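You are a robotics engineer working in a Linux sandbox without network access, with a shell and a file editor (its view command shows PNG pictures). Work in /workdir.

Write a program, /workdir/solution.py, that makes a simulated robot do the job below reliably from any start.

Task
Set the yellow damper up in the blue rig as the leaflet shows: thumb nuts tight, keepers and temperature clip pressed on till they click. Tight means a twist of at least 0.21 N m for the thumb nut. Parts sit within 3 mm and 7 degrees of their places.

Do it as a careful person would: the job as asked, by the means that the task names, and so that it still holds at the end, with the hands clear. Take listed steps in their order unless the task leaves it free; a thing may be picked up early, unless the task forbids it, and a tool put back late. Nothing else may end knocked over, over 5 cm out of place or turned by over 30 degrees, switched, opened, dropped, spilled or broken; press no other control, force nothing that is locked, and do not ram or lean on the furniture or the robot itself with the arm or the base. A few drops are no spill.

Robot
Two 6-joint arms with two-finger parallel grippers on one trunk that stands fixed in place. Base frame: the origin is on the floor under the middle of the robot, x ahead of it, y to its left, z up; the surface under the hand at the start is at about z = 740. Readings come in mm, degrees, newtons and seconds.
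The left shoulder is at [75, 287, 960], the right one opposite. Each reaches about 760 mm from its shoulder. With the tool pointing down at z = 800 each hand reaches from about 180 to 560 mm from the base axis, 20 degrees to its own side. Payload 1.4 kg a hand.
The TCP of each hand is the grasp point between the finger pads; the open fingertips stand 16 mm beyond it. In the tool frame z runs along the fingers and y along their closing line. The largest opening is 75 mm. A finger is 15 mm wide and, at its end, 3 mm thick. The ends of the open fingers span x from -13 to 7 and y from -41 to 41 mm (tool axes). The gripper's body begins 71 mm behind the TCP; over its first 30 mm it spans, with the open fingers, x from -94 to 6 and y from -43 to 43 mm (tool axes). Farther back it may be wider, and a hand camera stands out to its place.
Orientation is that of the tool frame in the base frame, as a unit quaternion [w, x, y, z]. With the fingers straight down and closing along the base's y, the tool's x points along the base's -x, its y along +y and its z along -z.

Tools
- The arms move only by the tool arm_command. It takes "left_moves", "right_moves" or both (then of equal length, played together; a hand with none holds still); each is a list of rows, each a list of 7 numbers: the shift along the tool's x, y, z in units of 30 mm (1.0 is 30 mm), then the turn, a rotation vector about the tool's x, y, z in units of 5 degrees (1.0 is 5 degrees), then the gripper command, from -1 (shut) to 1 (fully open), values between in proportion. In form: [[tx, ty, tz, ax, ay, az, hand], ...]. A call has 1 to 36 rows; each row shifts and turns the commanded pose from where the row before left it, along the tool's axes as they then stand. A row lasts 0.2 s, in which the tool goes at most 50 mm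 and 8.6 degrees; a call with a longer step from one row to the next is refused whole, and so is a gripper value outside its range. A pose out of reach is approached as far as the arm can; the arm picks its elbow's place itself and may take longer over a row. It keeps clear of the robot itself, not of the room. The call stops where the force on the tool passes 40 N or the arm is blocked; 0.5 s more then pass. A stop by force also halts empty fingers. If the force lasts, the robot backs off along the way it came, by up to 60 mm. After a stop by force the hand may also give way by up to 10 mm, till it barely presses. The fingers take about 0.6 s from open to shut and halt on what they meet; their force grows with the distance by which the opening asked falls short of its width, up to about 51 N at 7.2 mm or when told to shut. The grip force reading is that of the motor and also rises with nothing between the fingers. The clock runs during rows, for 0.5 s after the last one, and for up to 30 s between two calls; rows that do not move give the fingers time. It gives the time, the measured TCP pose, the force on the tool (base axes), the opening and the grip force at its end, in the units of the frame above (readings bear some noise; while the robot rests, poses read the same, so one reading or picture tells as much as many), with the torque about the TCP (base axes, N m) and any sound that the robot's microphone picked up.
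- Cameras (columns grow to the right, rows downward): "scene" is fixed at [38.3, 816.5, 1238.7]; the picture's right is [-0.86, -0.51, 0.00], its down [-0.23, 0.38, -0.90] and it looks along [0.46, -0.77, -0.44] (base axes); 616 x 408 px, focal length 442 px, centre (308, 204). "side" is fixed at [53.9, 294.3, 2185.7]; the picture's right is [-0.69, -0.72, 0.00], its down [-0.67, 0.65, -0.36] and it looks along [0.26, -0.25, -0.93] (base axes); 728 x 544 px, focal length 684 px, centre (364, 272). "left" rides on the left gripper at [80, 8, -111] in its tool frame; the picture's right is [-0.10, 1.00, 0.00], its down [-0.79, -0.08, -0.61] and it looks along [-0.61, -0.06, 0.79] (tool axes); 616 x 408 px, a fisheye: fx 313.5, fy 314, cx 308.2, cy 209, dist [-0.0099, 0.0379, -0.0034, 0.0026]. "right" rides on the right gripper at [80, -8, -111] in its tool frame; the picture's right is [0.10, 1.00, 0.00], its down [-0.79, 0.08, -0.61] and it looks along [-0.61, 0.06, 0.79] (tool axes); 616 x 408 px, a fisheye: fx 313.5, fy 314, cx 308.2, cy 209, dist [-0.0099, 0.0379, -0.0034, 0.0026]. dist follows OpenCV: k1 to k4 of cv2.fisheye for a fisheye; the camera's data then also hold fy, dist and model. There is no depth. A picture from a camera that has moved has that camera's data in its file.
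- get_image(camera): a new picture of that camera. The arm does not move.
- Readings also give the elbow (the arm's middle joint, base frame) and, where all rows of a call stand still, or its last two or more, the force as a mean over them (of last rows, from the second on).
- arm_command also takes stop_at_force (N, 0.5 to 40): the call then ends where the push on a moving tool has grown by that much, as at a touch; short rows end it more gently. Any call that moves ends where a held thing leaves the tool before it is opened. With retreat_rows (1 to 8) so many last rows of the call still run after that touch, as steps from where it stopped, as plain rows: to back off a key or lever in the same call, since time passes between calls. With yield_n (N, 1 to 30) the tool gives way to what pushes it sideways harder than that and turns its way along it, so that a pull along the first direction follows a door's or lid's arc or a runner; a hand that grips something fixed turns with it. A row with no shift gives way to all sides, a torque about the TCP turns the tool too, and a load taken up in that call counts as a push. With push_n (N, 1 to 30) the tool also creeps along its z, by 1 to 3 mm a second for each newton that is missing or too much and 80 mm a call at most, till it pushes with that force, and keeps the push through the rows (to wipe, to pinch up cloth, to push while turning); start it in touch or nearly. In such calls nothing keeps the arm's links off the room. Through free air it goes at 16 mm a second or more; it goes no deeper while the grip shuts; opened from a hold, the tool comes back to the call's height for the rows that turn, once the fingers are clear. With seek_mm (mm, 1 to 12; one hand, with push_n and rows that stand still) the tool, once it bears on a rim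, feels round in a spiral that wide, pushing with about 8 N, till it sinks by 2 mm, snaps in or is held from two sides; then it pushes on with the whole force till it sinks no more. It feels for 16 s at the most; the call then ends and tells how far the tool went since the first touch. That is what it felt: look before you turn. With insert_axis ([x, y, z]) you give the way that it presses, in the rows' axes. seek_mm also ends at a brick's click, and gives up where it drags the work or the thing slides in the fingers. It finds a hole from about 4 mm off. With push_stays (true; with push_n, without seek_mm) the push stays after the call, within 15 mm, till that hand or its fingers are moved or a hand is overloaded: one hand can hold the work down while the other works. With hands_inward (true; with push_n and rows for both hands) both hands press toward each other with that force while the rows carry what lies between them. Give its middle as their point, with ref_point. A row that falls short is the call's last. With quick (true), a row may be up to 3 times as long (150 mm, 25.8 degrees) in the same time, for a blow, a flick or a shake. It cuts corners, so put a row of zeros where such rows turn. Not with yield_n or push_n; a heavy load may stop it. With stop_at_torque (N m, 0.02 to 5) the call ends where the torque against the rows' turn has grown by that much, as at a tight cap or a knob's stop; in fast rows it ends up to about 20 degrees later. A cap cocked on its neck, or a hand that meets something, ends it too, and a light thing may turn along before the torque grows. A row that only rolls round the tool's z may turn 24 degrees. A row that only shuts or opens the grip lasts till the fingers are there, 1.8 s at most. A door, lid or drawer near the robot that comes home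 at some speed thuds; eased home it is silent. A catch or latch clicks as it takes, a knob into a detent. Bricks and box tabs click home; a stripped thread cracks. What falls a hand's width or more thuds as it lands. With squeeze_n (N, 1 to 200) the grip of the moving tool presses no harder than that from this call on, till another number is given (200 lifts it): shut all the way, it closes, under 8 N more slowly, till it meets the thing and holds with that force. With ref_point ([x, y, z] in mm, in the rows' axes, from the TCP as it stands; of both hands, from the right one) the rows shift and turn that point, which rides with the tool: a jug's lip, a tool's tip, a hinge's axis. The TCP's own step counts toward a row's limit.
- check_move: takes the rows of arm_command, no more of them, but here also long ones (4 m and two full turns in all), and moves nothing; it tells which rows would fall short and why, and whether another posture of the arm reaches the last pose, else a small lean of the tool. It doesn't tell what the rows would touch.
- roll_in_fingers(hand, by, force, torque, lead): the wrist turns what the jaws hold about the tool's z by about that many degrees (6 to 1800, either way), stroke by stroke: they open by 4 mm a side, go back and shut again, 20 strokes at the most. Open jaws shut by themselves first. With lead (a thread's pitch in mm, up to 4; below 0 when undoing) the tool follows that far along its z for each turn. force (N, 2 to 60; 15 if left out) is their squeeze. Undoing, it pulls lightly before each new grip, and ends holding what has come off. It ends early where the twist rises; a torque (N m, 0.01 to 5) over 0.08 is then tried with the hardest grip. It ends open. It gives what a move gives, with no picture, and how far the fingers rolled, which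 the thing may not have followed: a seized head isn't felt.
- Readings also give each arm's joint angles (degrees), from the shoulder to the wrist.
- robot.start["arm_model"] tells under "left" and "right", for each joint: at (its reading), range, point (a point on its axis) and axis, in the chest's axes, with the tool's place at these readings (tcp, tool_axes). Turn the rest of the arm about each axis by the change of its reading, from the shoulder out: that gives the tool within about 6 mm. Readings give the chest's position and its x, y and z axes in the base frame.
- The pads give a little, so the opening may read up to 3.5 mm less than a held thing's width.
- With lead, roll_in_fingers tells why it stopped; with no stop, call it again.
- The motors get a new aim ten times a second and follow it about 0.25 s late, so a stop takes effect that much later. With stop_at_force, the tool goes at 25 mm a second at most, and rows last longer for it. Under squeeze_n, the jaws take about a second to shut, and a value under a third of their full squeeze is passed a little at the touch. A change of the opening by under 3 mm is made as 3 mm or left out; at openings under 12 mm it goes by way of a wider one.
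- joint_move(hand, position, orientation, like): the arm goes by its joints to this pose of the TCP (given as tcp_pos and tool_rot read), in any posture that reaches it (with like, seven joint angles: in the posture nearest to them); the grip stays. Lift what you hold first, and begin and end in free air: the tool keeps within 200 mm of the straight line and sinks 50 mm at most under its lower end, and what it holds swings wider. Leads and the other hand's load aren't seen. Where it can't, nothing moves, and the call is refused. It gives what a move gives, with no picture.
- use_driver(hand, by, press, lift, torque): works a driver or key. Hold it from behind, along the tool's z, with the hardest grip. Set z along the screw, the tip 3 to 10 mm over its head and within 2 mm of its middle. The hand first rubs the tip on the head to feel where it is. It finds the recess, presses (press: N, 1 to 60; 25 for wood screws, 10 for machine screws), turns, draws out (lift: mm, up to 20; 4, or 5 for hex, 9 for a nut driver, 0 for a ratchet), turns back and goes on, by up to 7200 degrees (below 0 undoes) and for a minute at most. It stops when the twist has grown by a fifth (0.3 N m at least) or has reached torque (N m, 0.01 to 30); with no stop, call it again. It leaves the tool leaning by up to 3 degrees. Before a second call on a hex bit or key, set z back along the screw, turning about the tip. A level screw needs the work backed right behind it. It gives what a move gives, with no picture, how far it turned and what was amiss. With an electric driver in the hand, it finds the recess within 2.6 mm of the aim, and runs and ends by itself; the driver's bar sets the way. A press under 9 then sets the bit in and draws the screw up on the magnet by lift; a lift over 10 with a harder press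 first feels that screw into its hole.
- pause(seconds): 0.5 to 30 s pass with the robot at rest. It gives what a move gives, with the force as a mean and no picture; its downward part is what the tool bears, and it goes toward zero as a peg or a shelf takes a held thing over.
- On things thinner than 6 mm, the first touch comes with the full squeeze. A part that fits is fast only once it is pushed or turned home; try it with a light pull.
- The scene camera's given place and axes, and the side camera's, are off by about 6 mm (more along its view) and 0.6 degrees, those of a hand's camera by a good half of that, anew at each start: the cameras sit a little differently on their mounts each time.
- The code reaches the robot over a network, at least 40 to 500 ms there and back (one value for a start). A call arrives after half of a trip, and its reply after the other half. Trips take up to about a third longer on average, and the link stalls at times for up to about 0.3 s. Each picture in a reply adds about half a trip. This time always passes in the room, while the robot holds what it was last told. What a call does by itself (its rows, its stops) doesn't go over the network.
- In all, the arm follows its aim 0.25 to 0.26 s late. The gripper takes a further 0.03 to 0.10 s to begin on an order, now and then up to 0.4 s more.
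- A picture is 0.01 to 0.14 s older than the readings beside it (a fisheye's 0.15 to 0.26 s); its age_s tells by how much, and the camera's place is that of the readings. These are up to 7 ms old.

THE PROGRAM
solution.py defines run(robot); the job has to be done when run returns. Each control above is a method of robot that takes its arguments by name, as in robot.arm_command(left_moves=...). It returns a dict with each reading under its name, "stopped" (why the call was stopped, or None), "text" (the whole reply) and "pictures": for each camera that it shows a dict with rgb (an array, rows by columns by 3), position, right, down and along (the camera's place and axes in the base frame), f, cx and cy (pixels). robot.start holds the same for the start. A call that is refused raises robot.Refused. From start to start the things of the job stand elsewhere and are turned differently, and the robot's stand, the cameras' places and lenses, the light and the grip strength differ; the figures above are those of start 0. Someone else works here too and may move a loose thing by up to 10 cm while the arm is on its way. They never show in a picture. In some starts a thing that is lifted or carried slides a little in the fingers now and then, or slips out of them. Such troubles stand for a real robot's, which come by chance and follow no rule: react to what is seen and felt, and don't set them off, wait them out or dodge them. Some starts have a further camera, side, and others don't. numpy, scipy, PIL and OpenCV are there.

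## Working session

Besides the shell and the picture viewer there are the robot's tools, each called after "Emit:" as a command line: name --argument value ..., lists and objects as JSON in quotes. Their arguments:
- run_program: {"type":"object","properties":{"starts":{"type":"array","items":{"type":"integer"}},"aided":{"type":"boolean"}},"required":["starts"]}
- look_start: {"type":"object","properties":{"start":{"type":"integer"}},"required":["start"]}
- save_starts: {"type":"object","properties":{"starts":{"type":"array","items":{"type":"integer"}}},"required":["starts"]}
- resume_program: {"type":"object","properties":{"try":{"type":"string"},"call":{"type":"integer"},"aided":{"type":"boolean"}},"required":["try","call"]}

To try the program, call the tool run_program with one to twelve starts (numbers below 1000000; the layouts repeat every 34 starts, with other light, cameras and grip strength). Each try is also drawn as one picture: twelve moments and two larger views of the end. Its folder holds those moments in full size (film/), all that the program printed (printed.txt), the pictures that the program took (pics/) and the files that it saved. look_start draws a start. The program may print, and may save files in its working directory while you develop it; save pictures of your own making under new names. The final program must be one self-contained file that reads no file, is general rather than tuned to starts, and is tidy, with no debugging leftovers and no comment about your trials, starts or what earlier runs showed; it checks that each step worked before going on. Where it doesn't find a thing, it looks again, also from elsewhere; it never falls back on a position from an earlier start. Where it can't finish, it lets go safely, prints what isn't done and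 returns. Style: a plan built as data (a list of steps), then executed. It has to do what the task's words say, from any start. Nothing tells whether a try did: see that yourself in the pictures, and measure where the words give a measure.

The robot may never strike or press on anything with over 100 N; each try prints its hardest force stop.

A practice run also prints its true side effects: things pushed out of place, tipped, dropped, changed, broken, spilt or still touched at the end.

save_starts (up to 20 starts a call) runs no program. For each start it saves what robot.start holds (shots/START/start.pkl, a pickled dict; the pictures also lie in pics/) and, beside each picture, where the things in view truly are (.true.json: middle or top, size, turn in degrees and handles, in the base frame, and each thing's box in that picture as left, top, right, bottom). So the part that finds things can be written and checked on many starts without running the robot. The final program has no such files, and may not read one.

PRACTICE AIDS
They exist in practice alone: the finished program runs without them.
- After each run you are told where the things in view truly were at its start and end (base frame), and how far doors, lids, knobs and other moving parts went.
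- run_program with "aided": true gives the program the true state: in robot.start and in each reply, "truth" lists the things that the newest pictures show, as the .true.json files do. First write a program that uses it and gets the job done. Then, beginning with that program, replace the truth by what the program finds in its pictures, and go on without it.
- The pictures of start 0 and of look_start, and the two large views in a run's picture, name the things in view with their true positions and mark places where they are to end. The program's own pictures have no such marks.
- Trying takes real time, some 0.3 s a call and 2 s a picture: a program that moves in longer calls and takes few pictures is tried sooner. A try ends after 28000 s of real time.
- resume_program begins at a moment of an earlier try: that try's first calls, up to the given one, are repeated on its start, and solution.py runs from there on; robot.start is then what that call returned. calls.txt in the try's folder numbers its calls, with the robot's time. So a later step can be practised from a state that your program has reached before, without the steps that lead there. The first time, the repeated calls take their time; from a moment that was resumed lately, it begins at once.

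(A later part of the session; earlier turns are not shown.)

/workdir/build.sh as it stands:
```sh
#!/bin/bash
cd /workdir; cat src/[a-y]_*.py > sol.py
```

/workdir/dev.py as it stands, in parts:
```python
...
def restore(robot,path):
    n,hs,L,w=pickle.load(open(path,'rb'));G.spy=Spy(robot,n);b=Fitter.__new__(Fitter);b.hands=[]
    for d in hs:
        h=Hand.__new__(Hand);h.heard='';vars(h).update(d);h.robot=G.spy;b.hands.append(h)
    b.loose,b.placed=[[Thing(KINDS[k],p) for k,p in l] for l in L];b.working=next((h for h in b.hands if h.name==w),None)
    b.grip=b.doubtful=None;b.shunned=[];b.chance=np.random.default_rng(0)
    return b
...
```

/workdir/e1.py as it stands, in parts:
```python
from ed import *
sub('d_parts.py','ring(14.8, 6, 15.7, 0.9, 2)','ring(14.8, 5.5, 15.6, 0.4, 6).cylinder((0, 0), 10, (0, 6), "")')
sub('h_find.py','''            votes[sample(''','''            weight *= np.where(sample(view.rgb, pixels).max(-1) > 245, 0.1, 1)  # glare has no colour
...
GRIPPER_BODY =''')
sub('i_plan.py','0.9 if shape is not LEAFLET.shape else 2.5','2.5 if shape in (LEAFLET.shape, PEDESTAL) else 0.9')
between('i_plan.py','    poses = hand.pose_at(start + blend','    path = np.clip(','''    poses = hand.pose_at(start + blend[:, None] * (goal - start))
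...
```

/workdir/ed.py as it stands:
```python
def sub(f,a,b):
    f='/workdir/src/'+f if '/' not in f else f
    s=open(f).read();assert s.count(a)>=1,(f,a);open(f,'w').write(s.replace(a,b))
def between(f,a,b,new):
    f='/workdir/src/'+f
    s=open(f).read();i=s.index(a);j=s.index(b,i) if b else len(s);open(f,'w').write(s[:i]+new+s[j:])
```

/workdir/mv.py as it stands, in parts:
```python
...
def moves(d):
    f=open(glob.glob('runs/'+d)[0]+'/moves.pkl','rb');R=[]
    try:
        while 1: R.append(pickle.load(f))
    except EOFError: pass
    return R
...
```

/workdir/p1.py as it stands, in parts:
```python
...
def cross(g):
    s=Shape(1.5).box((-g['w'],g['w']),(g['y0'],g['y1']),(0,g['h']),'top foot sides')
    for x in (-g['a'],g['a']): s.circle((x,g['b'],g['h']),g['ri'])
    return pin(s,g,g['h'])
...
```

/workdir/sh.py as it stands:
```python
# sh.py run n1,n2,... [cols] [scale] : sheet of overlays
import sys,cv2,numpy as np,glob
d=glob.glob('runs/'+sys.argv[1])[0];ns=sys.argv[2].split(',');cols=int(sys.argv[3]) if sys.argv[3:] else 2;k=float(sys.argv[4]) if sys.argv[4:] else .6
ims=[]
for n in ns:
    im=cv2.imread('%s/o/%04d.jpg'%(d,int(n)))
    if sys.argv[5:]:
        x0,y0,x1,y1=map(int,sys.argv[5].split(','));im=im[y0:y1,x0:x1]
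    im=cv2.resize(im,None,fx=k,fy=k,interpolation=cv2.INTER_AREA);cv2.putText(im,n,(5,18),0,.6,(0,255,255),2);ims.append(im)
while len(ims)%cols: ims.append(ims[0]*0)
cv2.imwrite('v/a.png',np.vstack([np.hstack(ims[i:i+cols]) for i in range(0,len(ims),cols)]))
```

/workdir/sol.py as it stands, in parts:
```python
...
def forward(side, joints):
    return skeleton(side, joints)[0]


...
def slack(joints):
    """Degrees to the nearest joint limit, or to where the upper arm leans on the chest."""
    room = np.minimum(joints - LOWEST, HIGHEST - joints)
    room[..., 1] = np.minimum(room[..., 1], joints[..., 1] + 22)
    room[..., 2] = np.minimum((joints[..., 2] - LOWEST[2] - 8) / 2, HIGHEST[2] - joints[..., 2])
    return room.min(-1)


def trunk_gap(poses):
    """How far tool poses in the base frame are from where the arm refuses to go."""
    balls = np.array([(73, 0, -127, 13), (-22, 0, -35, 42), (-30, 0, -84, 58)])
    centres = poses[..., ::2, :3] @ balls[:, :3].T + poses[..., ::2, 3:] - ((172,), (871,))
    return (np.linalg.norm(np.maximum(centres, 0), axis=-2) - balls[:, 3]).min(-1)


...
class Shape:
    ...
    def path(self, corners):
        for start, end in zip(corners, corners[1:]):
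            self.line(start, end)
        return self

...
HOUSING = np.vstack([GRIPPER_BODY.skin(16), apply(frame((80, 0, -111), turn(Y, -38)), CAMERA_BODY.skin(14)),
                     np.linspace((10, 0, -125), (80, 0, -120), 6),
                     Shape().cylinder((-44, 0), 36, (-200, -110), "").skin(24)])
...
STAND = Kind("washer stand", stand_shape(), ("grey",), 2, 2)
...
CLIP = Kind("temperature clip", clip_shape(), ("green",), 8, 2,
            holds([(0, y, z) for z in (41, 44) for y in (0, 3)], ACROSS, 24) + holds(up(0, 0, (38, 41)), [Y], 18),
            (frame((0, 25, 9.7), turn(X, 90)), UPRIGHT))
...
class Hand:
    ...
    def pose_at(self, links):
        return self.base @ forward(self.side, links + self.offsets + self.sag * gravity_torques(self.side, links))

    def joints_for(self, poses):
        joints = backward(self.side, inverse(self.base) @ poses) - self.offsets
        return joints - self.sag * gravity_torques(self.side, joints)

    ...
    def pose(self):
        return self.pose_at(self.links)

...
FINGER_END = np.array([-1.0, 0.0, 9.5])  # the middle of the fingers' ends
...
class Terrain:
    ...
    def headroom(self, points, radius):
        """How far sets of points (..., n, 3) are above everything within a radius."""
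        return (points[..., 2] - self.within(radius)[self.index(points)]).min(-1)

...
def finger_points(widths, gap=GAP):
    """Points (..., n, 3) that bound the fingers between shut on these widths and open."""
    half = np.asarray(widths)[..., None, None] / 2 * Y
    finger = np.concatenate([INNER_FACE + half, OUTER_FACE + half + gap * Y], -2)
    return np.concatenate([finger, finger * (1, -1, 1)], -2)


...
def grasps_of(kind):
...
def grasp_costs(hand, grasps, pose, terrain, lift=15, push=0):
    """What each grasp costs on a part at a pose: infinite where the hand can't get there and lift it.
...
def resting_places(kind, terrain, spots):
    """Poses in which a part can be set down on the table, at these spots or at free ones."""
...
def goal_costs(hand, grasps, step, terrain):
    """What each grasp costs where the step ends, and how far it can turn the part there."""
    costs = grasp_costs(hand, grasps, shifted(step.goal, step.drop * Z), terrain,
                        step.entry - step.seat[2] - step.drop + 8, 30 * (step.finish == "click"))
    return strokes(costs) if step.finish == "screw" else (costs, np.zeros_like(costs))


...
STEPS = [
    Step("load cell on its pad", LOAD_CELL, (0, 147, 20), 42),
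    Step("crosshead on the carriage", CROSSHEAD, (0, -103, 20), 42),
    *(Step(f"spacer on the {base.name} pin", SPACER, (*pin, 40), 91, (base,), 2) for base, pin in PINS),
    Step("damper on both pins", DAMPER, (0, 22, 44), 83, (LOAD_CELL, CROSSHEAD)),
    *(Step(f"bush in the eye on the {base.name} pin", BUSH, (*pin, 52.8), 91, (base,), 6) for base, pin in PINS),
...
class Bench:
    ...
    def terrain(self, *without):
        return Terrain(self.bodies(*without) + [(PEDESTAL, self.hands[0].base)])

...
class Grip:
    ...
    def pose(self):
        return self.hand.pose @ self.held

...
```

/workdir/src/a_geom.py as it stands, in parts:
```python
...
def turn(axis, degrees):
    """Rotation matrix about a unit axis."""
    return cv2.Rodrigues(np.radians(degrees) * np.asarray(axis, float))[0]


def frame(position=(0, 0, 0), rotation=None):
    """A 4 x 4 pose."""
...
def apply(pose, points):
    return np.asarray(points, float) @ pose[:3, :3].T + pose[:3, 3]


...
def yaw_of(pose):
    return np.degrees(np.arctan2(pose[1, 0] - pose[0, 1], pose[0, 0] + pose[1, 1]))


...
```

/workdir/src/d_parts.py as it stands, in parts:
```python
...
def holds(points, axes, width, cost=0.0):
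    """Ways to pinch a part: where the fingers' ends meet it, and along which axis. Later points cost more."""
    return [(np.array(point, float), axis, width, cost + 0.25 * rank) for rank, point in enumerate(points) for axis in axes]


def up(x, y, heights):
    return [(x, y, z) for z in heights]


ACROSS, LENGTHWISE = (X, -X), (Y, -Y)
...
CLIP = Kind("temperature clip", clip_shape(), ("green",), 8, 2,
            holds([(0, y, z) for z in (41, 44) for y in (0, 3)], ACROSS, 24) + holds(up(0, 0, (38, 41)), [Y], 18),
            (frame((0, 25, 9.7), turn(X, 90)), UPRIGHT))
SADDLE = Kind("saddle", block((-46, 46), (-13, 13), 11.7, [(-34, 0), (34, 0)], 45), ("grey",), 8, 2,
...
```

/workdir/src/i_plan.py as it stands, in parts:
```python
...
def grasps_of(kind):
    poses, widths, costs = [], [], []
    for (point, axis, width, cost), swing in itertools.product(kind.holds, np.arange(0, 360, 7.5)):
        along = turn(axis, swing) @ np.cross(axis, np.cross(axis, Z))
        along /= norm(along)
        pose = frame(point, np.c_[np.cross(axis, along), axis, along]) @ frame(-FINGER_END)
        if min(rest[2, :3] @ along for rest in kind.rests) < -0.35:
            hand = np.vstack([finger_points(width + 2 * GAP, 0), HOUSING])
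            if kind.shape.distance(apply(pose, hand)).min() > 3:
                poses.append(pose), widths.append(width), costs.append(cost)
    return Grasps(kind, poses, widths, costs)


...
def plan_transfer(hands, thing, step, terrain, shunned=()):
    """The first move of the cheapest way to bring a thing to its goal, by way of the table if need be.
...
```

```bash
cd /workdir; cat > /tmp/t.py <<'E'
import sys;sys.path.insert(0,'/workdir')
from dev import *
class R: start={};Refused=Exception
import os;os.chdir('/tmp')
b=restore(R,'/workdir/runs/035_start0/c14.pkl')
step=STEPS[14];th=[t for t in b.loose if t.kind is step.kind][0];g=grasps_of(CLIP);te=b.terrain(th)
print(th.pose,g.poses.shape)
for i,p in enumerate(g.poses[0]): 
    a=[grasp_costs(h,g,th.pose,te)[:,i].min() for h in b.hands];c=[goal_costs(h,g,step,te)[0][:,i].min() for h in b.hands]
    if i%3==0:print(apply(p,FINGER_END),p[:3,1],p[:3,2],np.array(a),np.array(c))
print(len(list(resting_places(CLIP,te,[th.pose[:3,3]]))))
E
OMP_NUM_THREADS=1 python /tmp/t.py
```

```text
[[  -0.51    0.     -0.86 -197.26]
 [  -0.86   -0.      0.51  377.8 ]
 [  -0.      1.      0.      9.7 ]
 [   0.      0.      0.      1.  ]] (2, 128, 4, 4)
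[ 0.  0. 41.] [1. 0. 0.] [ 0.  0. -1.] [inf inf] [12.87   inf]
[ 0.  3. 41.] [1. 0. 0.] [ 0.  0. -1.] [inf inf] [13.45   inf]
[ 0.  3. 41.] [-1.  0.  0.] [ 0.  0. -1.] [inf inf] [12.36   inf]
[ 0.  0. 44.] [1. 0. 0.] [ 0.    0.26 -0.97] [inf inf] [14.77   inf]
[ 0.  0. 44.] [1. 0. 0.] [ 0.    0.61 -0.79] [inf inf] [44.49   inf]
[ 0.  0. 44.] [1. 0. 0.] [ 0.    0.87 -0.5 ] [inf inf] [inf inf]
[ 0.  0. 44.] [1. 0. 0.] [ 0. -1.  0.] [inf inf] [inf inf]
[ 0.  0. 44.] [1. 0. 0.] [ 0.   -0.92 -0.38] [inf inf] [39.27   inf]
[ 0.  0. 44.] [1. 0. 0.] [ 0.   -0.71 -0.71] [inf inf] [13.31 17.55]
[ 0.  0. 44.] [1. 0. 0.] [ 0.   -0.38 -0.92] [inf inf] [7.1 inf]
[ 0.  0. 44.] [-1.  0.  0.] [ 0.  0. -1.] [inf inf] [12.91   inf]
[ 0.  0. 44.] [-1.  0.  0.] [ 0.   -0.38 -0.92] [inf inf] [22.16   inf]
[ 0.  0. 44.] [-1.  0.  0.] [ 0.   -0.71 -0.71] [inf inf] [60.93   inf]
[ 0.  0. 44.] [-1.  0.  0.] [ 0.    0.92 -0.38] [inf inf] [39.27   inf]
[ 0.  0. 44.] [-1.  0.  0.] [ 0.    0.71 -0.71] [inf inf] [13.31 17.55]
[ 0.  0. 44.] [-1.  0.  0.] [ 0.    0.38 -0.92] [inf inf] [7.1 inf]
[ 0.  3. 44.] [1. 0. 0.] [ 0.  0. -1.] [inf inf] [13.49   inf]
[ 0.  3. 44.] [1. 0. 0.] [ 0.    0.38 -0.92] [inf inf] [20.96   inf]
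[ 0.  3. 44.] [1. 0. 0.] [ 0.    0.71 -0.71] [inf inf] [57.53   inf]
[ 0.  3. 44.] [1. 0. 0.] [ 0.   -0.92  0.38] [inf inf] [inf inf]
[ 0.  3. 44.] [1. 0. 0.] [ 0. -1.  0.] [inf inf] [inf inf]
[ 0.  3. 44.] [1. 0. 0.] [ 0.   -0.92 -0.38] [inf inf] [41.98   inf]
[ 0.  3. 44.] [1. 0. 0.] [ 0.   -0.71 -0.71] [inf inf] [14.32 16.8 ]
[ 0.  3. 44.] [1. 0. 0.] [ 0.   -0.38 -0.92] [inf inf] [6.98  inf]
[ 0.  3. 44.] [-1.  0.  0.] [ 0.  0. -1.] [inf inf] [12.39   inf]
[ 0.  3. 44.] [-1.  0.  0.] [ 0.   -0.38 -0.92] [inf inf] [23.45   inf]
[ 0.  3. 44.] [-1.  0.  0.] [ 0.   -0.71 -0.71] [inf inf] [62.48   inf]
[ 0.  3. 44.] [-1.  0.  0.] [ 0.    0.92 -0.38] [inf inf] [36.71   inf]
[ 0.  3. 44.] [-1.  0.  0.] [ 0.    0.71 -0.71] [inf inf] [12.36 18.81]
[ 0.  3. 44.] [-1.  0.  0.] [ 0.    0.38 -0.92] [inf inf] [7.22  inf]
[ 0.  0. 38.] [0. 1. 0.] [ 0.  0. -1.] [inf inf] [inf inf]
[ 0.  0. 38.] [0. 1. 0.] [-0.38  0.   -0.92] [inf inf] [inf inf]
[ 0.  0. 38.] [0. 1. 0.] [-0.71  0.   -0.71] [inf inf] [inf inf]
[ 0.  0. 38.] [0. 1. 0.] [-0.92  0.   -0.38] [inf inf] [inf inf]
[ 0.  0. 38.] [0. 1. 0.] [ 0.79  0.   -0.61] [inf inf] [49.73 36.41]
[ 0.  0. 38.] [0. 1. 0.] [ 0.5   0.   -0.87] [inf inf] [8.51  inf]
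[ 0.  0. 38.] [0. 1. 0.] [ 0.13  0.   -0.99] [inf inf] [inf inf]
[ 0.  0. 41.] [0. 1. 0.] [-0.26  0.   -0.97] [inf inf] [inf inf]
[ 0.  0. 41.] [0. 1. 0.] [-0.61  0.   -0.79] [inf inf] [inf inf]
[ 0.  0. 41.] [0. 1. 0.] [-0.87  0.   -0.5 ] [inf inf] [inf inf]
[ 0.  0. 41.] [0. 1. 0.] [ 0.87  0.   -0.5 ] [inf inf] [70.39 50.62]
[ 0.  0. 41.] [0. 1. 0.] [ 0.61  0.   -0.79] [inf inf] [17.81 17.41]
[ 0.  0. 41.] [0. 1. 0.] [ 0.26  0.   -0.97] [inf inf] [6.98  inf]
284
```

```bash
cd /workdir; cat > /tmp/t.py <<'E'
import sys;sys.path.insert(0,'/workdir')
from dev import *
class R: start={};Refused=Exception
import os;os.chdir('/tmp')
b=restore(R,'/workdir/runs/035_start0/c14.pkl')
step=STEPS[14];th=[t for t in b.loose if t.kind is step.kind][0];g=grasps_of(CLIP);te=b.terrain(th);h=b.hands[0]
a=grasp_costs(h,g,th.pose,te)
for i,p in enumerate(g.poses[0]):
  for c in (0,1):
    tl=th.pose@g.poses[c,i]
    if tl[2,2]<-.5 and abs(tl[2,1])<.45:
        q=h.joints_for(tl)
        if slack(q)>3: print(apply(p,FINGER_END),p[:3,1],p[:3,2],a[c,i],'slack %.0f trunk %.0f hous %.0f fing %.1f'%(slack(q),trunk_gap(forward(1,q)),te.headroom(apply(tl,HOUSING),11),te.headroom(apply(tl,finger_points(g.widths[i])),0)),q)
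E
OMP_NUM_THREADS=1 python /tmp/t.py
```

```text
[ 0.  0. 44.] [1. 0. 0.] [ 0.    0.5  -0.87] inf slack 15 trunk -13 hous -142 fing -0.1 [-53.48  26.08 159.78 -15.56  29.16 -78.23]
[ 0.  0. 44.] [1. 0. 0.] [ 0.    0.61 -0.79] inf slack 15 trunk -13 hous -120 fing -0.4 [-48.06  20.23 160.41 -14.36  37.59 -71.92]
[ 0.  0. 44.] [1. 0. 0.] [ 0.    0.71 -0.71] inf slack 15 trunk -13 hous -102 fing -0.6 [-42.3   15.69 159.61 -10.9   46.14 -66.73]
[ 0.  0. 44.] [1. 0. 0.] [ 0.    0.79 -0.61] inf slack 17 trunk -13 hous -85 fing -0.5 [-36.47  12.87 157.61  -6.24  54.56 -62.2 ]
[ 0.  0. 44.] [1. 0. 0.] [ 0.    0.87 -0.5 ] inf slack 20 trunk -13 hous -68 fing -0.3 [-30.82  11.9  154.6   -0.97  62.6  -58.09]
[ 0.  0. 44.] [1. 0. 0.] [ 0.   -0.99 -0.13] inf slack 3 trunk 17 hous -49 fing 1.4 [-34.55  13.99 152.64  11.4   81.94 114.86]
[ 0.  0. 44.] [1. 0. 0.] [ 0.   -0.97 -0.26] inf slack 9 trunk 7 hous -63 fing 0.6 [-40.35  15.55 155.51   5.02  74.59 109.48]
[ 0.  0. 44.] [1. 0. 0.] [ 0.   -0.92 -0.38] inf slack 14 trunk -2 hous -78 fing 0.1 [-46.16  19.02 157.3   -0.77  66.88 104.11]
[ 0.  0. 44.] [1. 0. 0.] [ 0.   -0.87 -0.5 ] inf slack 17 trunk -10 hous -93 fing -0.3 [-51.72  24.14 157.89  -5.6   59.03  98.71]
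[ 0.  0. 44.] [1. 0. 0.] [ 0.   -0.79 -0.61] inf slack 18 trunk -17 hous -109 fing -0.5 [-56.77  30.46 157.24  -8.99  51.25  93.24]
[ 0.  0. 44.] [1. 0. 0.] [ 0.   -0.71 -0.71] inf slack 20 trunk -23 hous -125 fing -0.6 [-61.13  37.41 155.35 -10.47  43.68  87.61]
[ 0.  0. 44.] [1. 0. 0.] [ 0.   -0.61 -0.79] inf slack 23 trunk -28 hous -141 fing -0.4 [-64.66  44.58 152.32  -9.73  36.41  81.67]
[ 0.  0. 44.] [1. 0. 0.] [ 0.   -0.5  -0.87] inf slack 27 trunk -31 hous -157 fing -5.2 [-67.28  51.72 148.19  -6.51  29.44  75.11]
[ 0.  0. 44.] [-1.  0.  0.] [ 0.   -0.5  -0.87] inf slack 15 trunk -13 hous -142 fing -0.1 [-53.48  26.08 159.78 -15.56  29.16 -78.23]
[ 0.  0. 44.] [-1.  0.  0.] [ 0.   -0.61 -0.79] inf slack 15 trunk -13 hous -120 fing -0.4 [-48.06  20.23 160.41 -14.36  37.59 -71.92]
[ 0.  0. 44.] [-1.  0.  0.] [ 0.   -0.71 -0.71] inf slack 15 trunk -13 hous -102 fing -0.6 [-42.3   15.69 159.61 -10.9   46.14 -66.73]
[ 0.  0. 44.] [-1.  0.  0.] [ 0.   -0.79 -0.61] inf slack 17 trunk -13 hous -85 fing -0.5 [-36.47  12.87 157.61  -6.24  54.56 -62.2 ]
[ 0.  0. 44.] [-1.  0.  0.] [ 0.   -0.87 -0.5 ] inf slack 20 trunk -13 hous -68 fing -0.3 [-30.82  11.9  154.6   -0.97  62.6  -58.09]
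[ 0.  0. 44.] [-1.  0.  0.] [ 0.    0.92 -0.38] inf slack 14 trunk -2 hous -78 fing 0.1 [-46.16  19.02 157.3   -0.77  66.88 104.11]
[ 0.  0. 44.] [-1.  0.  0.] [ 0.    0.87 -0.5 ] inf slack 17 trunk -10 hous -93 fing -0.3 [-51.72  24.14 157.89  -5.6   59.03  98.71]
[ 0.  0. 44.] [-1.  0.  0.] [ 0.    0.79 -0.61] inf slack 18 trunk -17 hous -109 fing -0.5 [-56.77  30.46 157.24  -8.99  51.25  93.24]
[ 0.  0. 44.] [-1.  0.  0.] [ 0.    0.71 -0.71] inf slack 20 trunk -23 hous -125 fing -0.6 [-61.13  37.41 155.35 -10.47  43.68  87.61]
[ 0.  0. 44.] [-1.  0.  0.] [ 0.    0.61 -0.79] inf slack 23 trunk -28 hous -141 fing -0.4 [-64.66  44.58 152.32  -9.73  36.41  81.67]
[ 0.  0. 44.] [-1.  0.  0.] [ 0.    0.5  -0.87] inf slack 27 trunk -31 hous -157 fing -5.2 [-67.28  51.72 148.19  -6.51  29.44  75.11]
[ 0.  3. 44.] [1. 0. 0.] [ 0.    0.5  -0.87] inf slack 15 trunk -13 hous -145 fing -3.1 [-53.49  27.24 159.72 -16.63  29.16 -78.25]
[ 0.  3. 44.] [1. 0. 0.] [ 0.    0.61 -0.79] inf slack 15 trunk -13 hous -123 fing -3.4 [-48.07  21.4  160.41 -15.51  37.59 -71.93]
[ 0.  3. 44.] [1. 0. 0.] [ 0.    0.71 -0.71] inf slack 15 trunk -13 hous -105 fing -3.6 [-42.31  16.8  159.67 -12.07  46.14 -66.74]
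[ 0.  3. 44.] [1. 0. 0.] [ 0.    0.79 -0.61] inf slack 17 trunk -13 hous -88 fing -3.5 [-36.48  13.89 157.72  -7.37  54.56 -62.21]
[ 0.  3. 44.] [1. 0. 0.] [ 0.    0.87 -0.5 ] inf slack 20 trunk -13 hous -71 fing -3.3 [-30.83  12.83 154.73  -2.03  62.6  -58.1 ]
[ 0.  3. 44.] [1. 0. 0.] [ 0.   -0.99 -0.13] inf slack 3 trunk 17 hous -46 fing 4.4 [-34.54  13.11 152.51  12.41  81.94 114.86]
[ 0.  3. 44.] [1. 0. 0.] [ 0.   -0.97 -0.26] inf slack 9 trunk 7 hous -60 fing 3.6 [-40.34  14.58 155.42   6.08  74.59 109.49]
[ 0.  3. 44.] [1. 0. 0.] [ 0.   -0.92 -0.38] inf slack 14 trunk -2 hous -75 fing 3.1 [-46.15  17.97 157.25   0.32  66.88 104.12]
[ 0.  3. 44.] [1. 0. 0.] [ 0.   -0.87 -0.5 ] inf slack 17 trunk -10 hous -90 fing 2.7 [-51.7   23.05 157.91  -4.54  59.03  98.72]
[ 0.  3. 44.] [1. 0. 0.] [ 0.   -0.79 -0.61] inf slack 18 trunk -17 hous -106 fing 2.5 [-56.76  29.36 157.33  -8.    51.25  93.25]
[ 0.  3. 44.] [1. 0. 0.] [ 0.   -0.71 -0.71] inf slack 19 trunk -23 hous -122 fing 2.4 [-61.12  36.36 155.53  -9.6   43.68  87.63]
[ 0.  3. 44.] [1. 0. 0.] [ 0.   -0.61 -0.79] inf slack 22 trunk -28 hous -138 fing 2.6 [-64.64  43.59 152.56  -9.01  36.41  81.69]
[ 0.  3. 44.] [1. 0. 0.] [ 0.   -0.5  -0.87] inf slack 26 trunk -31 hous -154 fing -2.2 [-67.26  50.81 148.5   -5.93  29.44  75.13]
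[ 0.  3. 44.] [-1.  0.  0.] [ 0.   -0.5  -0.87] inf slack 15 trunk -13 hous -139 fing 2.9 [-53.47  24.92 159.84 -14.47  29.16 -78.21]
[ 0.  3. 44.] [-1.  0.  0.] [ 0.   -0.61 -0.79] inf slack 15 trunk -13 hous -117 fing 2.6 [-48.05  19.08 160.39 -13.2   37.6  -71.9 ]
[ 0.  3. 44.] [-1.  0.  0.] [ 0.   -0.71 -0.71] inf slack 15 trunk -13 hous -99 fing 2.4 [-42.29  14.59 159.53  -9.73  46.15 -66.72]
[ 0.  3. 44.] [-1.  0.  0.] [ 0.   -0.79 -0.61] inf slack 18 trunk -13 hous -82 fing 2.5 [-36.47  11.86 157.49  -5.11  54.56 -62.19]
[ 0.  3. 44.] [-1.  0.  0.] [ 0.   -0.87 -0.5 ] inf slack 21 trunk -13 hous -65 fing 2.7 [-30.82  10.99 154.45   0.09  62.6  -58.08]
[ 0.  3. 44.] [-1.  0.  0.] [ 0.    0.92 -0.38] inf slack 14 trunk -2 hous -81 fing -2.9 [-46.17  20.07 157.34  -1.86  66.88 104.1 ]
[ 0.  3. 44.] [-1.  0.  0.] [ 0.    0.87 -0.5 ] inf slack 17 trunk -10 hous -96 fing -3.3 [-51.73  25.24 157.86  -6.66  59.03  98.7 ]
[ 0.  3. 44.] [-1.  0.  0.] [ 0.    0.79 -0.61] inf slack 18 trunk -17 hous -112 fing -3.5 [-56.78  31.55 157.13  -9.96  51.25  93.23]
[ 0.  3. 44.] [-1.  0.  0.] [ 0.    0.71 -0.71] inf slack 20 trunk -23 hous -128 fing -3.6 [-61.14  38.46 155.17 -11.33  43.68  87.6 ]
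[ 0.  3. 44.] [-1.  0.  0.] [ 0.    0.61 -0.79] inf slack 23 trunk -28 hous -144 fing -3.4 [-64.67  45.56 152.06 -10.44  36.41  81.65]
[ 0.  3. 44.] [-1.  0.  0.] [ 0.    0.5  -0.87] inf slack 27 trunk -31 hous -160 fing -8.2 [-67.29  52.63 147.86  -7.07  29.45  75.09]
```

```bash
cd /workdir; python - <<'E'
from ed import *
between('d_parts.py','            holds([(0, y, z) for z in (41, 44)','            (frame((0, 25, 9.7)','''            holds([(0, y, z) for z in (41, 44) for y in (0, 4)], ACROSS, 24) + holds(up(0, 0, (38, 41)), [Y], 18)
            + holds([(0, y, 24) for y in (2, 4.5)], ACROSS, 45.4, 1) + holds([(0, y, 36.6) for y in (2, 4.5)], (Z, -Z), 21.5, 2),
''')
sub('i_plan.py','''        along = turn(axis, swing) @ np.cross(axis, np.cross(axis, Z))
''','''        along = turn(axis, swing) @ np.cross(axis, np.cross(axis, Y if abs(axis[2]) > 0.9 else Z))
''')
E
./build.sh; cat > /tmp/t.py <<'E'
import sys;sys.path.insert(0,'/workdir')
from dev import *
class R: start={};Refused=Exception
import os;os.chdir('/tmp')
b=restore(R,'/workdir/runs/035_start0/c14.pkl')
print(np.unique(grasps_of(CLIP).widths,return_counts=True))
for i in range(14,18):
    step=STEPS[i];th=[t for t in b.loose if t.kind is step.kind][0]
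    for k in range(4):
        t=time.time();T=plan_transfer(b.hands,th,step,b.terrain(th));tl=th.pose@T.grasp;te=T.target@T.grasp
        print(step.label,T.hand.name,T.cost,T.final,T.width,tl[:3,2],te[:3,2],T.target[:3,3],T.target[2,2],time.time()-t);th.pose=T.target
        if T.final:break
    b.loose.remove(th);b.placed.append(th)
E
OMP_NUM_THREADS=1 python /tmp/t.py
```

```text
(array([18. , 21.5, 24. , 45.4]), array([ 38,  22,  91, 124]))
temperature clip on the green band left 41.605379990774516 False 45.4 [-0.  0. -1.] [ 0.  0. -1.] [-197.26  402.8     9.7 ] 6.123233995736766e-17 3.2525086402893066
temperature clip on the green band left 24.919821715178273 True 24.0 [ 0.    0.71 -0.71] [ 0.   -0.71 -0.71] [ 0. 87. 54.] 1.0 3.533019542694092
saddle on its posts right 18.37751965760812 True 9.6 [ 0.78 -0.13 -0.61] [ 0.    0.79 -0.61] [ 0. 27. 80.] 1.0000000000000002 2.587419271469116
first weight on the saddle right 5.382828782115895 True 50 [ 0.43  0.25 -0.87] [ 0.43  0.25 -0.87] [ 0. 27. 92.] 1.0 0.2473592758178711
second weight on the saddle right 4.927124017824781 True 50 [ 0.43 -0.25 -0.87] [ 0.43  0.25 -0.87] [  0.  27. 106.] 1.0 0.23604297637939453
```

Emit:
resume_program --try "035_start0" --call 982 --aided true

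```text
start 0: the program crashed; ended at 2034 s after 167 calls; force stops 2, the hardest at 42 N; side effects: none; picture: runs/036_start0/film.png
truly, at the start (base frame, mm): load cell middle [594.0, 312.0, 775.0], turned -65.0 degrees; crosshead block middle [373.0, -368.0, 775.0], turned 142.0 degrees; test damper middle [298.0, -68.0, 758.0], turned -89.0 degrees; eye spacer middle [378.0, 448.0, 746.0], turned 140.0 degrees; eye bush middle [646.0, 138.0, 753.0], turned 30.0 degrees; eye washer middle [413.0, 335.0, 760.0], turned -57.0 degrees; load weight middle [560.0, -331.0, 747.0], turned 106.0 degrees; eye spacer middle [398.0, -213.0, 746.0], turned -94.0 degrees; eye bush middle [413.0, -89.0, 753.0], turned -24.0 degrees; eye washer middle [446.0, 285.0, 760.0], turned -57.0 degrees; load weight middle [468.0, -519.0, 747.0], turned 161.0 degrees; stroke sensor middle [350.0, -67.0, 748.0], turned -88.0 degrees; load saddle middle [723.0, -280.0, 762.0], turned 171.0 degrees; thumb nut middle [474.0, 434.0, 748.0], turned 126.0 degrees; sensor keeper middle [339.0, 119.0, 747.0], turned -66.0 degrees; thumb nut middle [629.0, -270.0, 748.0], turned 53.0 degrees
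truly, at the end (base frame, mm): load cell middle [514.0, 156.0, 795.0], turned -92.0 degrees; crosshead block middle [515.0, -137.0, 795.0], turned -90.0 degrees; test damper middle [513.0, 0.0, 802.0], turned -90.0 degrees; eye spacer middle [513.0, 125.0, 786.0], turned 80.0 degrees; eye bush middle [513.0, 125.0, 806.0], turned -2.0 degrees; eye washer middle [513.0, 125.0, 821.0], turned -176.0 degrees; load weight middle [560.0, -331.0, 747.0], turned 106.0 degrees; eye spacer middle [514.0, -124.0, 786.0], turned -92.0 degrees; eye bush middle [514.0, -125.0, 806.0], turned -33.0 degrees; eye washer middle [514.0, -125.0, 821.0], turned -155.0 degrees; load weight middle [468.0, -519.0, 747.0], turned 161.0 degrees; stroke sensor middle [449.0, -30.0, 778.0], turned -90.0 degrees; load saddle middle [723.0, -280.0, 762.0], turned 171.0 degrees; thumb nut middle [514.0, 125.0, 831.0], turned -163.0 degrees; sensor keeper middle [449.0, 70.0, 790.0], turned -21.0 degrees; thumb nut middle [514.0, -125.0, 831.0], turned 148.0 degrees
temperature clip on the green band: stopped in row 5 (left hand): the force on the tool passed its limit at 42 N (the readings are from after the stop); the commanded pose is now the measured one
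temperature clip on the green band: stopped in row 3 (left hand): the force on the tool passed its limit at 41 N (the readings are from after the stop); the commanded pose is now the measured one
temperature clip on the green band: it has slid too far in the fingers
Traceback (most recent call last):
  File "solution.py", line 5, in run
    go(b)
    ~~^^^
  File "/workdir/dev.py", line 54, in go
    t=time.process_time();ok=b.carry_out(STEPS[i]);say('STEP',i,'ok' if ok else 'FAILED','cpu',time.process_time()-t,tr(STEPS[i].kind))
                             ~~~~~~~~~~~^^^^^^^^^^
  File "/workdir/sol.py", line 1579, in carry_out
    self.fit(step)
    ~~~~~~~~^^^^^^
  File "/workdir/sol.py", line 1598, in fit
    self.confirm(thing, step, self.goal_on_bases(step, transfer.target), grip.hand)
    ~~~~~~~~~~~~^^^^^^^^^^^^^^^^^^^^^^^^^^^^^^^^^^^^^^^^^^^^^^^^^^^^^^^^^^^^^^^^^^^
  File "/workdir/sol.py", line 1850, in confirm
    for views in ([view], None)[thing.kind.shape.reach > 100:]:
                 ~~~~~~~~~~~~~~^^^^^^^^^^^^^^^^^^^^^^^^^^^^^^^
TypeError: slice indices must be integers or None or have an __index__ method
```

```bash
cd /workdir; cut -c1-250 runs/036_start0/log.txt | grep -v " rig step\| base step"; cat runs/036_start0/printed.txt
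```

```text
[982 1741] == temperature clip on the green band left 41.61 45.40 False 0.00 pitch -0.00 at [ 0.  2. 24.] [-197.26  377.8     9.7 ]
[986 1753] pick look step [ 0.98  0.19  0.13 -0.   -0.   -0.33] sup 0.59 n 303
[989 1758] shut 44.80 45.40 [ 0.08  1.6  -0.8   0.16  0.08 -0.24]
[994 1768] held step [ 0.21  0.22 -0.28  0.6  -0.03  0.19] sup 0.66 n 216
[997 1774] dip [ 0.06 -0.74  0.  ] [ 4.19  0.15 -0.17 -0.17] -> [ 0.35 -0.41  0.07] [-2.6 -0.3 10.3]
[1000 1778] == temperature clip on the green band left 24.92 24.00 True 0.00 pitch -45.00 at [ 0.  4. 44.] [-196.92  402.39    9.7 ]
[1005 1793] pick look step [ 0.01 -1.44  0.03 -0.    0.   -0.6 ] sup 0.58 n 267
[1015 1810] SETBACK stopped in row 5 (left hand): the force on the tool passed its limit at 42 N (the readings are from after the stop); the commanded pose is now the measured one
[1035 1835] missing []
[1035 1835] == temperature clip on the green band left 28.95 24.00 True 0.00 pitch -45.00 at [ 0.  4. 44.] [-197.31  401.71    9.7 ]
[1039 1845] pick look step [ 0.25 -0.89  0.06  0.    0.    0.42] sup 0.55 n 276
[1051 1865] SETBACK stopped in row 3 (left hand): the force on the tool passed its limit at 41 N (the readings are from after the stop); the commanded pose is now the measured one
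[1071 1889] missing []
[1071 1889] == temperature clip on the green band left 31.44 45.40 False 0.00 pitch 45.00 at [ 0.  2. 24.] [-197.37  401.37    9.7 ]
[1075 1903] pick look step [ 0.43 -0.02 -0.26  0.    0.    0.01] sup 0.61 n 275
[1078 1909] shut 44.80 45.40 [ 0.04 -0.03 -0.36  0.29  0.07 -0.13]
[1084 1923] held step [-0.48 -0.07 -0.14 -0.75  0.59 -0.06] sup 0.45 n 194
[1087 1928] dip [-0.22 -0.45  0.  ] [ 1.66 -0.24  0.5   0.12] -> [ 1.15 -1.08 -0.04] [-1.   2.2  3.8]
[1090 1933] == temperature clip on the green band left 6.52 18.00 True 0.00 pitch 22.50 at [ 0.  0. 38.] [-158.82   78.96    0.  ]
[1094 1941] pick look step [ 1.68  2.14 -0.1  -0.    0.    0.84] sup 0.42 n 293
[1097 1946] shut 19.50 18.00 [-0.78  0.5  -0.32 -0.16 -0.04  0.01]
[1102 1954] held step [-4.34  0.22  1.9   0.2   5.83 -0.65] sup 0.55 n 169
[1102 1954] SETBACK it has slid too far in the fingers
[1108 1964] held step [-0.05  0.03  0.08  0.2   0.22  0.03] sup 0.65 n 168
[1112 1971] dip [ 0.23 -0.08  0.  ] [ 3.59 -0.09 -0.15 -0.01] -> [ 1.57 -1.12  2.92] [-1.9  3.2 10.8]
[1115 1976] == temperature clip on the green band left 9.47 24.00 True 0.00 pitch 30.00 at [ 0.  0. 44.] [-157.24   77.83    0.  ]
[1119 1984] pick look step [ 2.47 -3.93  0.33 -0.    0.    0.32] sup 0.67 n 304
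[1123 1990] shut 23.00 24.00 [-0.54  0.   -0.02  0.35 -0.09 -0.57]
[1128 2001] held step [-0.32  0.1   0.09  0.67  0.12  0.28] sup 0.67 n 243
[1131 2004] held step [-0.29  0.08  0.06  0.65  0.22  0.13] sup 0.68 n 242
[1141 2020] dip [ 0.51 -0.04  0.  ] [ 3.66 -0.35 -0.18  0.16] -> [-0.97  1.13 -9.85] [-3.6  0.5  0.1]
[1142 2022] down [ 0.43  0.61  1.76 -0.11  0.15  0.03] [ 5.3 -2.2  0.3]
[1143 2025] push 18  [-0.04  0.84  0.68 -0.08  0.16 -0.05] [-1.3  1.3  3. ]
[1144 2028] push 26 snap [ 0.37  0.77  0.69 -0.09  0.02 -0.23] [-2.1 -0.3  0. ]
temperature clip on the green band: stopped in row 5 (left hand): the force on the tool passed its limit at 42 N (the readings are from after the stop); the commanded pose is now the measured one
temperature clip on the green band: stopped in row 3 (left hand): the force on the tool passed its limit at 41 N (the readings are from after the stop); the commanded pose is now the measured one
temperature clip on the green band: it has slid too far in the fingers
Traceback (most recent call last):
  File "solution.py", line 5, in run
    go(b)
    ~~^^^
  File "/workdir/dev.py", line 54, in go
    t=time.process_time();ok=b.carry_out(STEPS[i]);say('STEP',i,'ok' if ok else 'FAILED','cpu',time.process_time()-t,tr(STEPS[i].kind))
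                             ~~~~~~~~~~~^^^^^^^^^^
  File "/workdir/sol.py", line 1579, in carry_out
    self.fit(step)
    ~~~~~~~~^^^^^^
  File "/workdir/sol.py", line 1598, in fit
    self.confirm(thing, step, self.goal_on_bases(step, transfer.target), grip.hand)
    ~~~~~~~~~~~~^^^^^^^^^^^^^^^^^^^^^^^^^^^^^^^^^^^^^^^^^^^^^^^^^^^^^^^^^^^^^^^^^^^
  File "/workdir/sol.py", line 1850, in confirm
    for views in ([view], None)[thing.kind.shape.reach > 100:]:
                 ~~~~~~~~~~~~~~^^^^^^^^^^^^^^^^^^^^^^^^^^^^^^^
TypeError: slice indices must be integers or None or have an __index__ method
```

```bash
cd /workdir; awk '$1>=1001 && $1<=1018' runs/036_start0/calls.log | cut -c1-200; cat mv.py; python mv.py 036_start0 1002 1016; python sh.py 036_start0 1005,1094,1102,1108,1119,1131 3 0.42
```

```text
1001 joint_move 1782.0 left [317.0, 351.5, 792.2] F[-0.4, 0.2, -2.2] T[-0.02, 0.01, -0.03] w55.8 {} stops so far: 5
1002 arm_command 1790.0 left [305.7, 339.6, 793.0] F[-1.2, 1.3, 1.2] T[-0.05, 0.06, 0.01] w33.8 {'left_moves': 36} stops so far: 5
1003 arm_command 1791.8 left [317.3, 332.5, 786.7] F[-0.9, 1.0, 1.6] T[0.01, 0.02, 0.04] w33.8 {'left_moves': 5} stops so far: 5
1004 pause 1792.9 right [175.5, -552.5, 960.2] F[-0.9, 0.8, -0.2] T[0.01, 0.02, 0.0] w0.0 {'seconds': 0.5} stops so far: 5
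1006 arm_command 1794.8 left [313.3, 331.9, 771.9] F[0.1, 1.1, 0.4] T[-0.05, 0.05, 0.04] w33.8 {'left_moves': 5} stops so far: 5
1007 arm_command 1796.5 left [314.6, 330.4, 771.3] F[0.4, 0.3, 1.8] T[-0.03, 0.04, 0.04] w33.8 {'left_moves': 5} stops so far: 5
1008 arm_command 1798.1 left [318.4, 329.5, 765.4] F[-1.4, 0.3, 7.8] T[-0.7, 0.2, 0.05] w33.8 {'left_moves': 5} stops so far: 5
1009 arm_command 1799.8 left [318.4, 329.9, 765.2] F[-2.6, -1.0, 13.6] T[-1.36, -0.07, -0.35] w33.5 {'left_moves': 5} stops so far: 5
1010 arm_command 1801.4 left [318.8, 330.0, 764.8] F[-3.4, -2.9, 18.7] T[-1.97, -0.06, -0.39] w33.5 {'left_moves': 5} stops so far: 5
1011 arm_command 1803.0 left [317.7, 330.1, 764.9] F[-4.2, -3.7, 25.2] T[-2.72, -0.3, -0.72] w33.2 {'left_moves': 5} stops so far: 5
1012 arm_command 1804.7 left [317.5, 330.3, 764.6] F[-6.5, -5.5, 31.5] T[-3.32, -0.51, -0.92] w33.0 {'left_moves': 5} stops so far: 5
1013 arm_command 1806.3 left [316.2, 330.7, 763.1] F[-6.9, -7.0, 32.0] T[-3.56, -0.56, -0.93] w33.0 {'left_moves': 5} stops so far: 5
1014 arm_command 1808.0 left [315.9, 330.8, 762.8] F[-7.9, -6.8, 35.0] T[-3.85, -0.61, -1.04] w33.0 {'left_moves': 5} stops so far: 5
1015 arm_command 1810.1 left [316.9, 329.9, 767.3] F[-1.0, -1.6, 7.2] T[-0.97, -0.19, -0.09] w33.5 {'left_moves': 5} stops so far: 6, the hardest at 42 N | stopped in row 5 (left hand): the force on t
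1016 joint_move 1810.9 left [317.4, 329.4, 767.7] F[-1.1, -0.9, 1.5] T[-0.36, -0.07, -0.1] w33.5 {} stops so far: 6, the hardest at 42 N
1017 arm_command 1812.1 left [317.4, 329.3, 767.7] F[-0.5, -0.5, 1.3] T[-0.13, -0.08, -0.08] w33.8 {'left_moves': 3} stops so far: 6, the hardest at 42 N
1018 arm_command 1813.4 left [317.4, 329.3, 767.7] F[0.2, -0.1, 0.2] T[-0.11, -0.02, -0.06] w33.8 {'left_moves': 3} stops so far: 6, the hardest at 42 N
import sys,pickle,glob,numpy as np
np.set_printoptions(suppress=True,precision=2,linewidth=220,floatmode='fixed',sign=' ')
def moves(d):
    f=open(glob.glob('runs/'+d)[0]+'/moves.pkl','rb');R=[]
    try:
        while 1: R.append(pickle.load(f))
    except EOFError: pass
    return R
if __name__=='__main__':
    a,b=map(int,sys.argv[2:4])
    for r in moves(sys.argv[1]):
        if a<=r['n']<=b: print(r['n'],len(r['aims']),'daim',r['aims'][-1]-r['a0'],'dq',r['q1']-r['q0'],'lead',r['aims'][-1]-r['q1'])
1003 40 daim [  45.82   22.05   -5.11    4.50   41.66 -127.00] dq [  45.26   20.12   -5.45    5.55   40.60 -126.00] lead [ 0.48  0.83 -0.39 -0.80  0.96 -0.87]
1006 4 daim [ 0.85  2.98  1.55 -2.71  0.45 -0.13] dq [ 0.74  3.03  0.61 -2.61  0.41 -0.10] lead [ 0.54  0.78  0.52 -0.62  1.02 -0.60]
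1007 3 daim [ 0.26  0.00  0.00 -0.55  0.30  0.00] dq [ 0.31  0.02  0.09 -0.57  0.20  0.01] lead [ 0.50  0.76  0.44 -0.60  1.13 -0.61]
1008 4 daim [-0.75  2.85 -2.11 -1.96 -0.97 -0.01] dq [-0.15  1.65 -1.26 -0.25 -0.04 -0.90] lead [-0.11  1.97 -0.42 -2.32  0.20  0.27]
1009 3 daim [-0.34  1.11  0.00 -0.96 -0.55  1.41] dq [-0.09  0.24 -0.26  0.24  0.07  0.39] lead [-0.36  2.84 -0.16 -3.52 -0.42  1.29]
1010 3 daim [-0.41  1.22  0.00 -0.87 -0.63  0.27] dq [-0.06  0.10 -0.09 -0.09  0.03  0.10] lead [-0.71  3.96 -0.07 -4.30 -1.09  1.47]
1011 3 daim [-0.40  1.20  0.00 -0.78 -0.63  0.27] dq [ 0.01  0.37 -0.44  0.80 -0.04  0.81] lead [-1.12  4.79  0.37 -5.89 -1.68  0.93]
1012 3 daim [-0.39  1.02  0.00 -0.93 -0.56  0.08] dq [ 0.01  0.22 -0.14  0.16  0.08  0.09] lead [-1.52  5.59  0.51 -6.98 -2.31  0.92]
1013 3 daim [-0.37  1.06  0.00 -0.92 -0.55  0.09] dq [ 0.01  0.62 -0.31  0.43 -0.06  0.10] lead [-1.90  6.03  0.82 -8.33 -2.80  0.91]
1014 3 daim [-0.34  0.58  0.00 -0.94 -0.46  0.14] dq [-0.06  0.01 -0.00 -0.01 -0.12  0.10] lead [-2.18  6.60  0.82 -9.27 -3.14  0.95]
```

View /workdir/v/a.png

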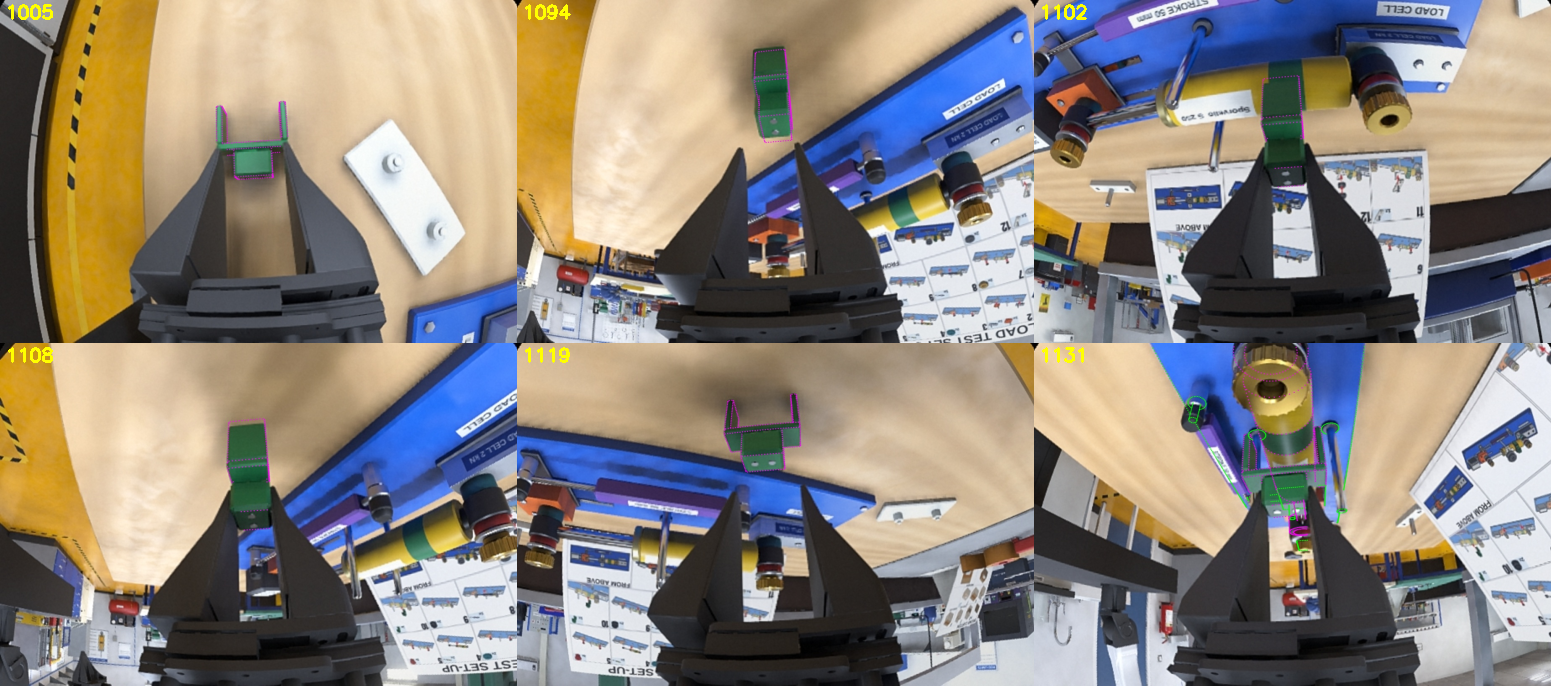

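```bash
cd /workdir; cat > /tmp/t.py <<'E'
import sys;sys.path.insert(0,'/workdir')
from dev import *
from mv import moves
M=moves('036_start0')
class R: start={};Refused=Exception
import os;os.chdir('/tmp')
b=restore(R,'/workdir/runs/035_start0/c14.pkl');h=b.hands[0]
print([(t.kind.name,t.pose[:2,3],yaw_of(t.pose)) for t in b.loose if t.kind is STAND])
for r in M:
    if 1007<=r['n']<=1014 or 1042<=r['n']<=1050:
        P=h.pose_at(r['q1']);H=apply(P,HOUSING);i=H[:,2].argmin();F=r['F'];T=r['T']
        print(r['n'],'tip',apply(P,FINGER_END),'z',P[:3,2],'y',P[:3,1],'low',HOUSING[i],H[i],'F',F,'lever',np.cross(F,T)/(F@F)*1000)
E
OMP_NUM_THREADS=1 python /tmp/t.py; ls runs/036_start0/film
```

```text
[('washer stand', array([-85.32, 332.17]), np.float64(33.4657889224659))]
1007 tip [-198.43  356.40   26.71] z [ 0.01  0.71 -0.70] y [ 1.00 -0.02  0.00] low [-94.00 -45.00 -71.00] [-245.70  234.60   17.42] F [ 0.40  0.30  1.80] lever [-17.19 -20.06   7.16]
1008 tip [-194.65  355.50   20.84] z [ 0.01  0.71 -0.70] y [ 1.00 -0.03 -0.01] low [-94.00  45.00 -71.00] [-153.07  231.69   10.96] F [-1.40  0.30  7.80] lever [-24.57 -85.71  -1.11]
1009 tip [-194.66  355.92   20.63] z [ 0.01  0.71 -0.70] y [ 1.00 -0.02 -0.01] low [-94.00  45.00 -71.00] [-152.33  232.38   10.51] F [-2.60 -1.00 13.60] lever [   6.76 -100.70   -6.11]
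1010 tip [-194.26  356.02   20.23] z [ 0.01  0.71 -0.70] y [ 1.00 -0.02 -0.01] low [-94.00  45.00 -71.00] [-151.66  232.57   10.25] F [-3.40 -2.90 18.70] lever [   6.09 -103.24  -14.90]
1011 tip [-195.40  356.15   20.26] z [-0.00  0.71 -0.70] y [ 1.00 -0.01 -0.01] low [-94.00  45.00 -71.00] [-151.57  233.18    9.64] F [-4.20 -3.70 25.20] lever [  15.34 -107.40  -13.21]
1012 tip [-195.60  356.36   19.96] z [-0.00  0.72 -0.70] y [ 1.00 -0.01 -0.01] low [-94.00  45.00 -71.00] [-151.74  233.45    8.87] F [-6.50 -5.50 31.50] lever [  19.84 -103.84  -14.04]
1013 tip [-196.94  356.79   18.41] z [-0.01  0.72 -0.69] y [ 1.00 -0.01 -0.02] low [-94.00  45.00 -71.00] [-153.01  234.00    6.29] F [-6.90 -7.00 32.00] lever [  21.80 -107.39  -18.79]
1014 tip [-197.25  356.89   18.09] z [-0.01  0.72 -0.70] y [ 1.00 -0.00 -0.02] low [-94.00  45.00 -71.00] [-152.92  234.22    6.21] F [-7.90 -6.80 35.00] lever [  21.31 -107.20  -16.02]
1042 tip [-196.39  355.99   27.26] z [ 0.01  0.71 -0.71] y [ 1.00 -0.01 -0.00] low [-94.00  45.00 -71.00] [-152.90  232.80   18.05] F [-0.90  2.10  1.60] lever [-8.10 -9.64  8.10]
1043 tip [-197.36  355.92   20.86] z [ 0.00  0.71 -0.70] y [ 1.00 -0.01 -0.01] low [-94.00  45.00 -71.00] [-154.19  232.66   10.93] F [ 0.40  2.00  8.90] lever [-19.78 -79.53  18.76]
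1044 tip [-196.36  355.63   20.67] z [ 0.00  0.71 -0.70] y [ 1.00 -0.01 -0.01] low [-94.00  45.00 -71.00] [-153.18  232.42   10.26] F [-0.70  1.10 13.70] lever [  -6.94 -102.53    7.88]
1045 tip [-196.40  357.25   20.68] z [-0.00  0.71 -0.70] y [ 1.00 -0.01 -0.01] low [-94.00  45.00 -71.00] [-152.50  234.30   10.14] F [-2.70 -1.50 19.30] lever [   4.24 -102.82   -7.40]
1046 tip [-196.41  357.27   20.67] z [-0.00  0.72 -0.70] y [ 1.00 -0.01 -0.01] low [-94.00  45.00 -71.00] [-152.35  234.42    9.68] F [-5.70 -2.10 25.00] lever [  17.80 -106.48   -4.89]
1047 tip [-196.51  357.17   20.56] z [-0.00  0.72 -0.70] y [ 1.00 -0.01 -0.01] low [-94.00  45.00 -71.00] [-152.35  234.37    9.45] F [-5.40 -4.50 31.10] lever [  12.22 -103.50  -12.85]
1048 tip [-198.33  357.71   18.31] z [-0.01  0.72 -0.69] y [ 1.00 -0.00 -0.02] low [-94.00  45.00 -71.00] [-154.02  235.05    6.21] F [-7.10 -4.70 32.80] lever [  19.15 -107.30  -11.23]
1049 tip [-198.53  357.71   17.91] z [-0.01  0.72 -0.69] y [ 1.00 -0.00 -0.02] low [-94.00  45.00 -71.00] [-154.20  235.06    5.81] F [-8.40 -5.00 35.50] lever [  20.15 -106.33  -10.21]
1050 tip [-198.43  357.61   17.71] z [-0.01  0.72 -0.69] y [ 1.00 -0.00 -0.02] low [-94.00  45.00 -71.00] [-154.23  234.92    5.50] F [-7.50 -5.90 37.70] lever [  17.35 -108.26  -13.49]
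00_1686s.png
01_1686s.png
02_1776s.png
03_1776s.png
04_1776s.png
05_1870s.png
06_1870s.png
07_1970s.png
08_1970s.png
09_1970s.png
10_2034s.png
11_2034s.png
```

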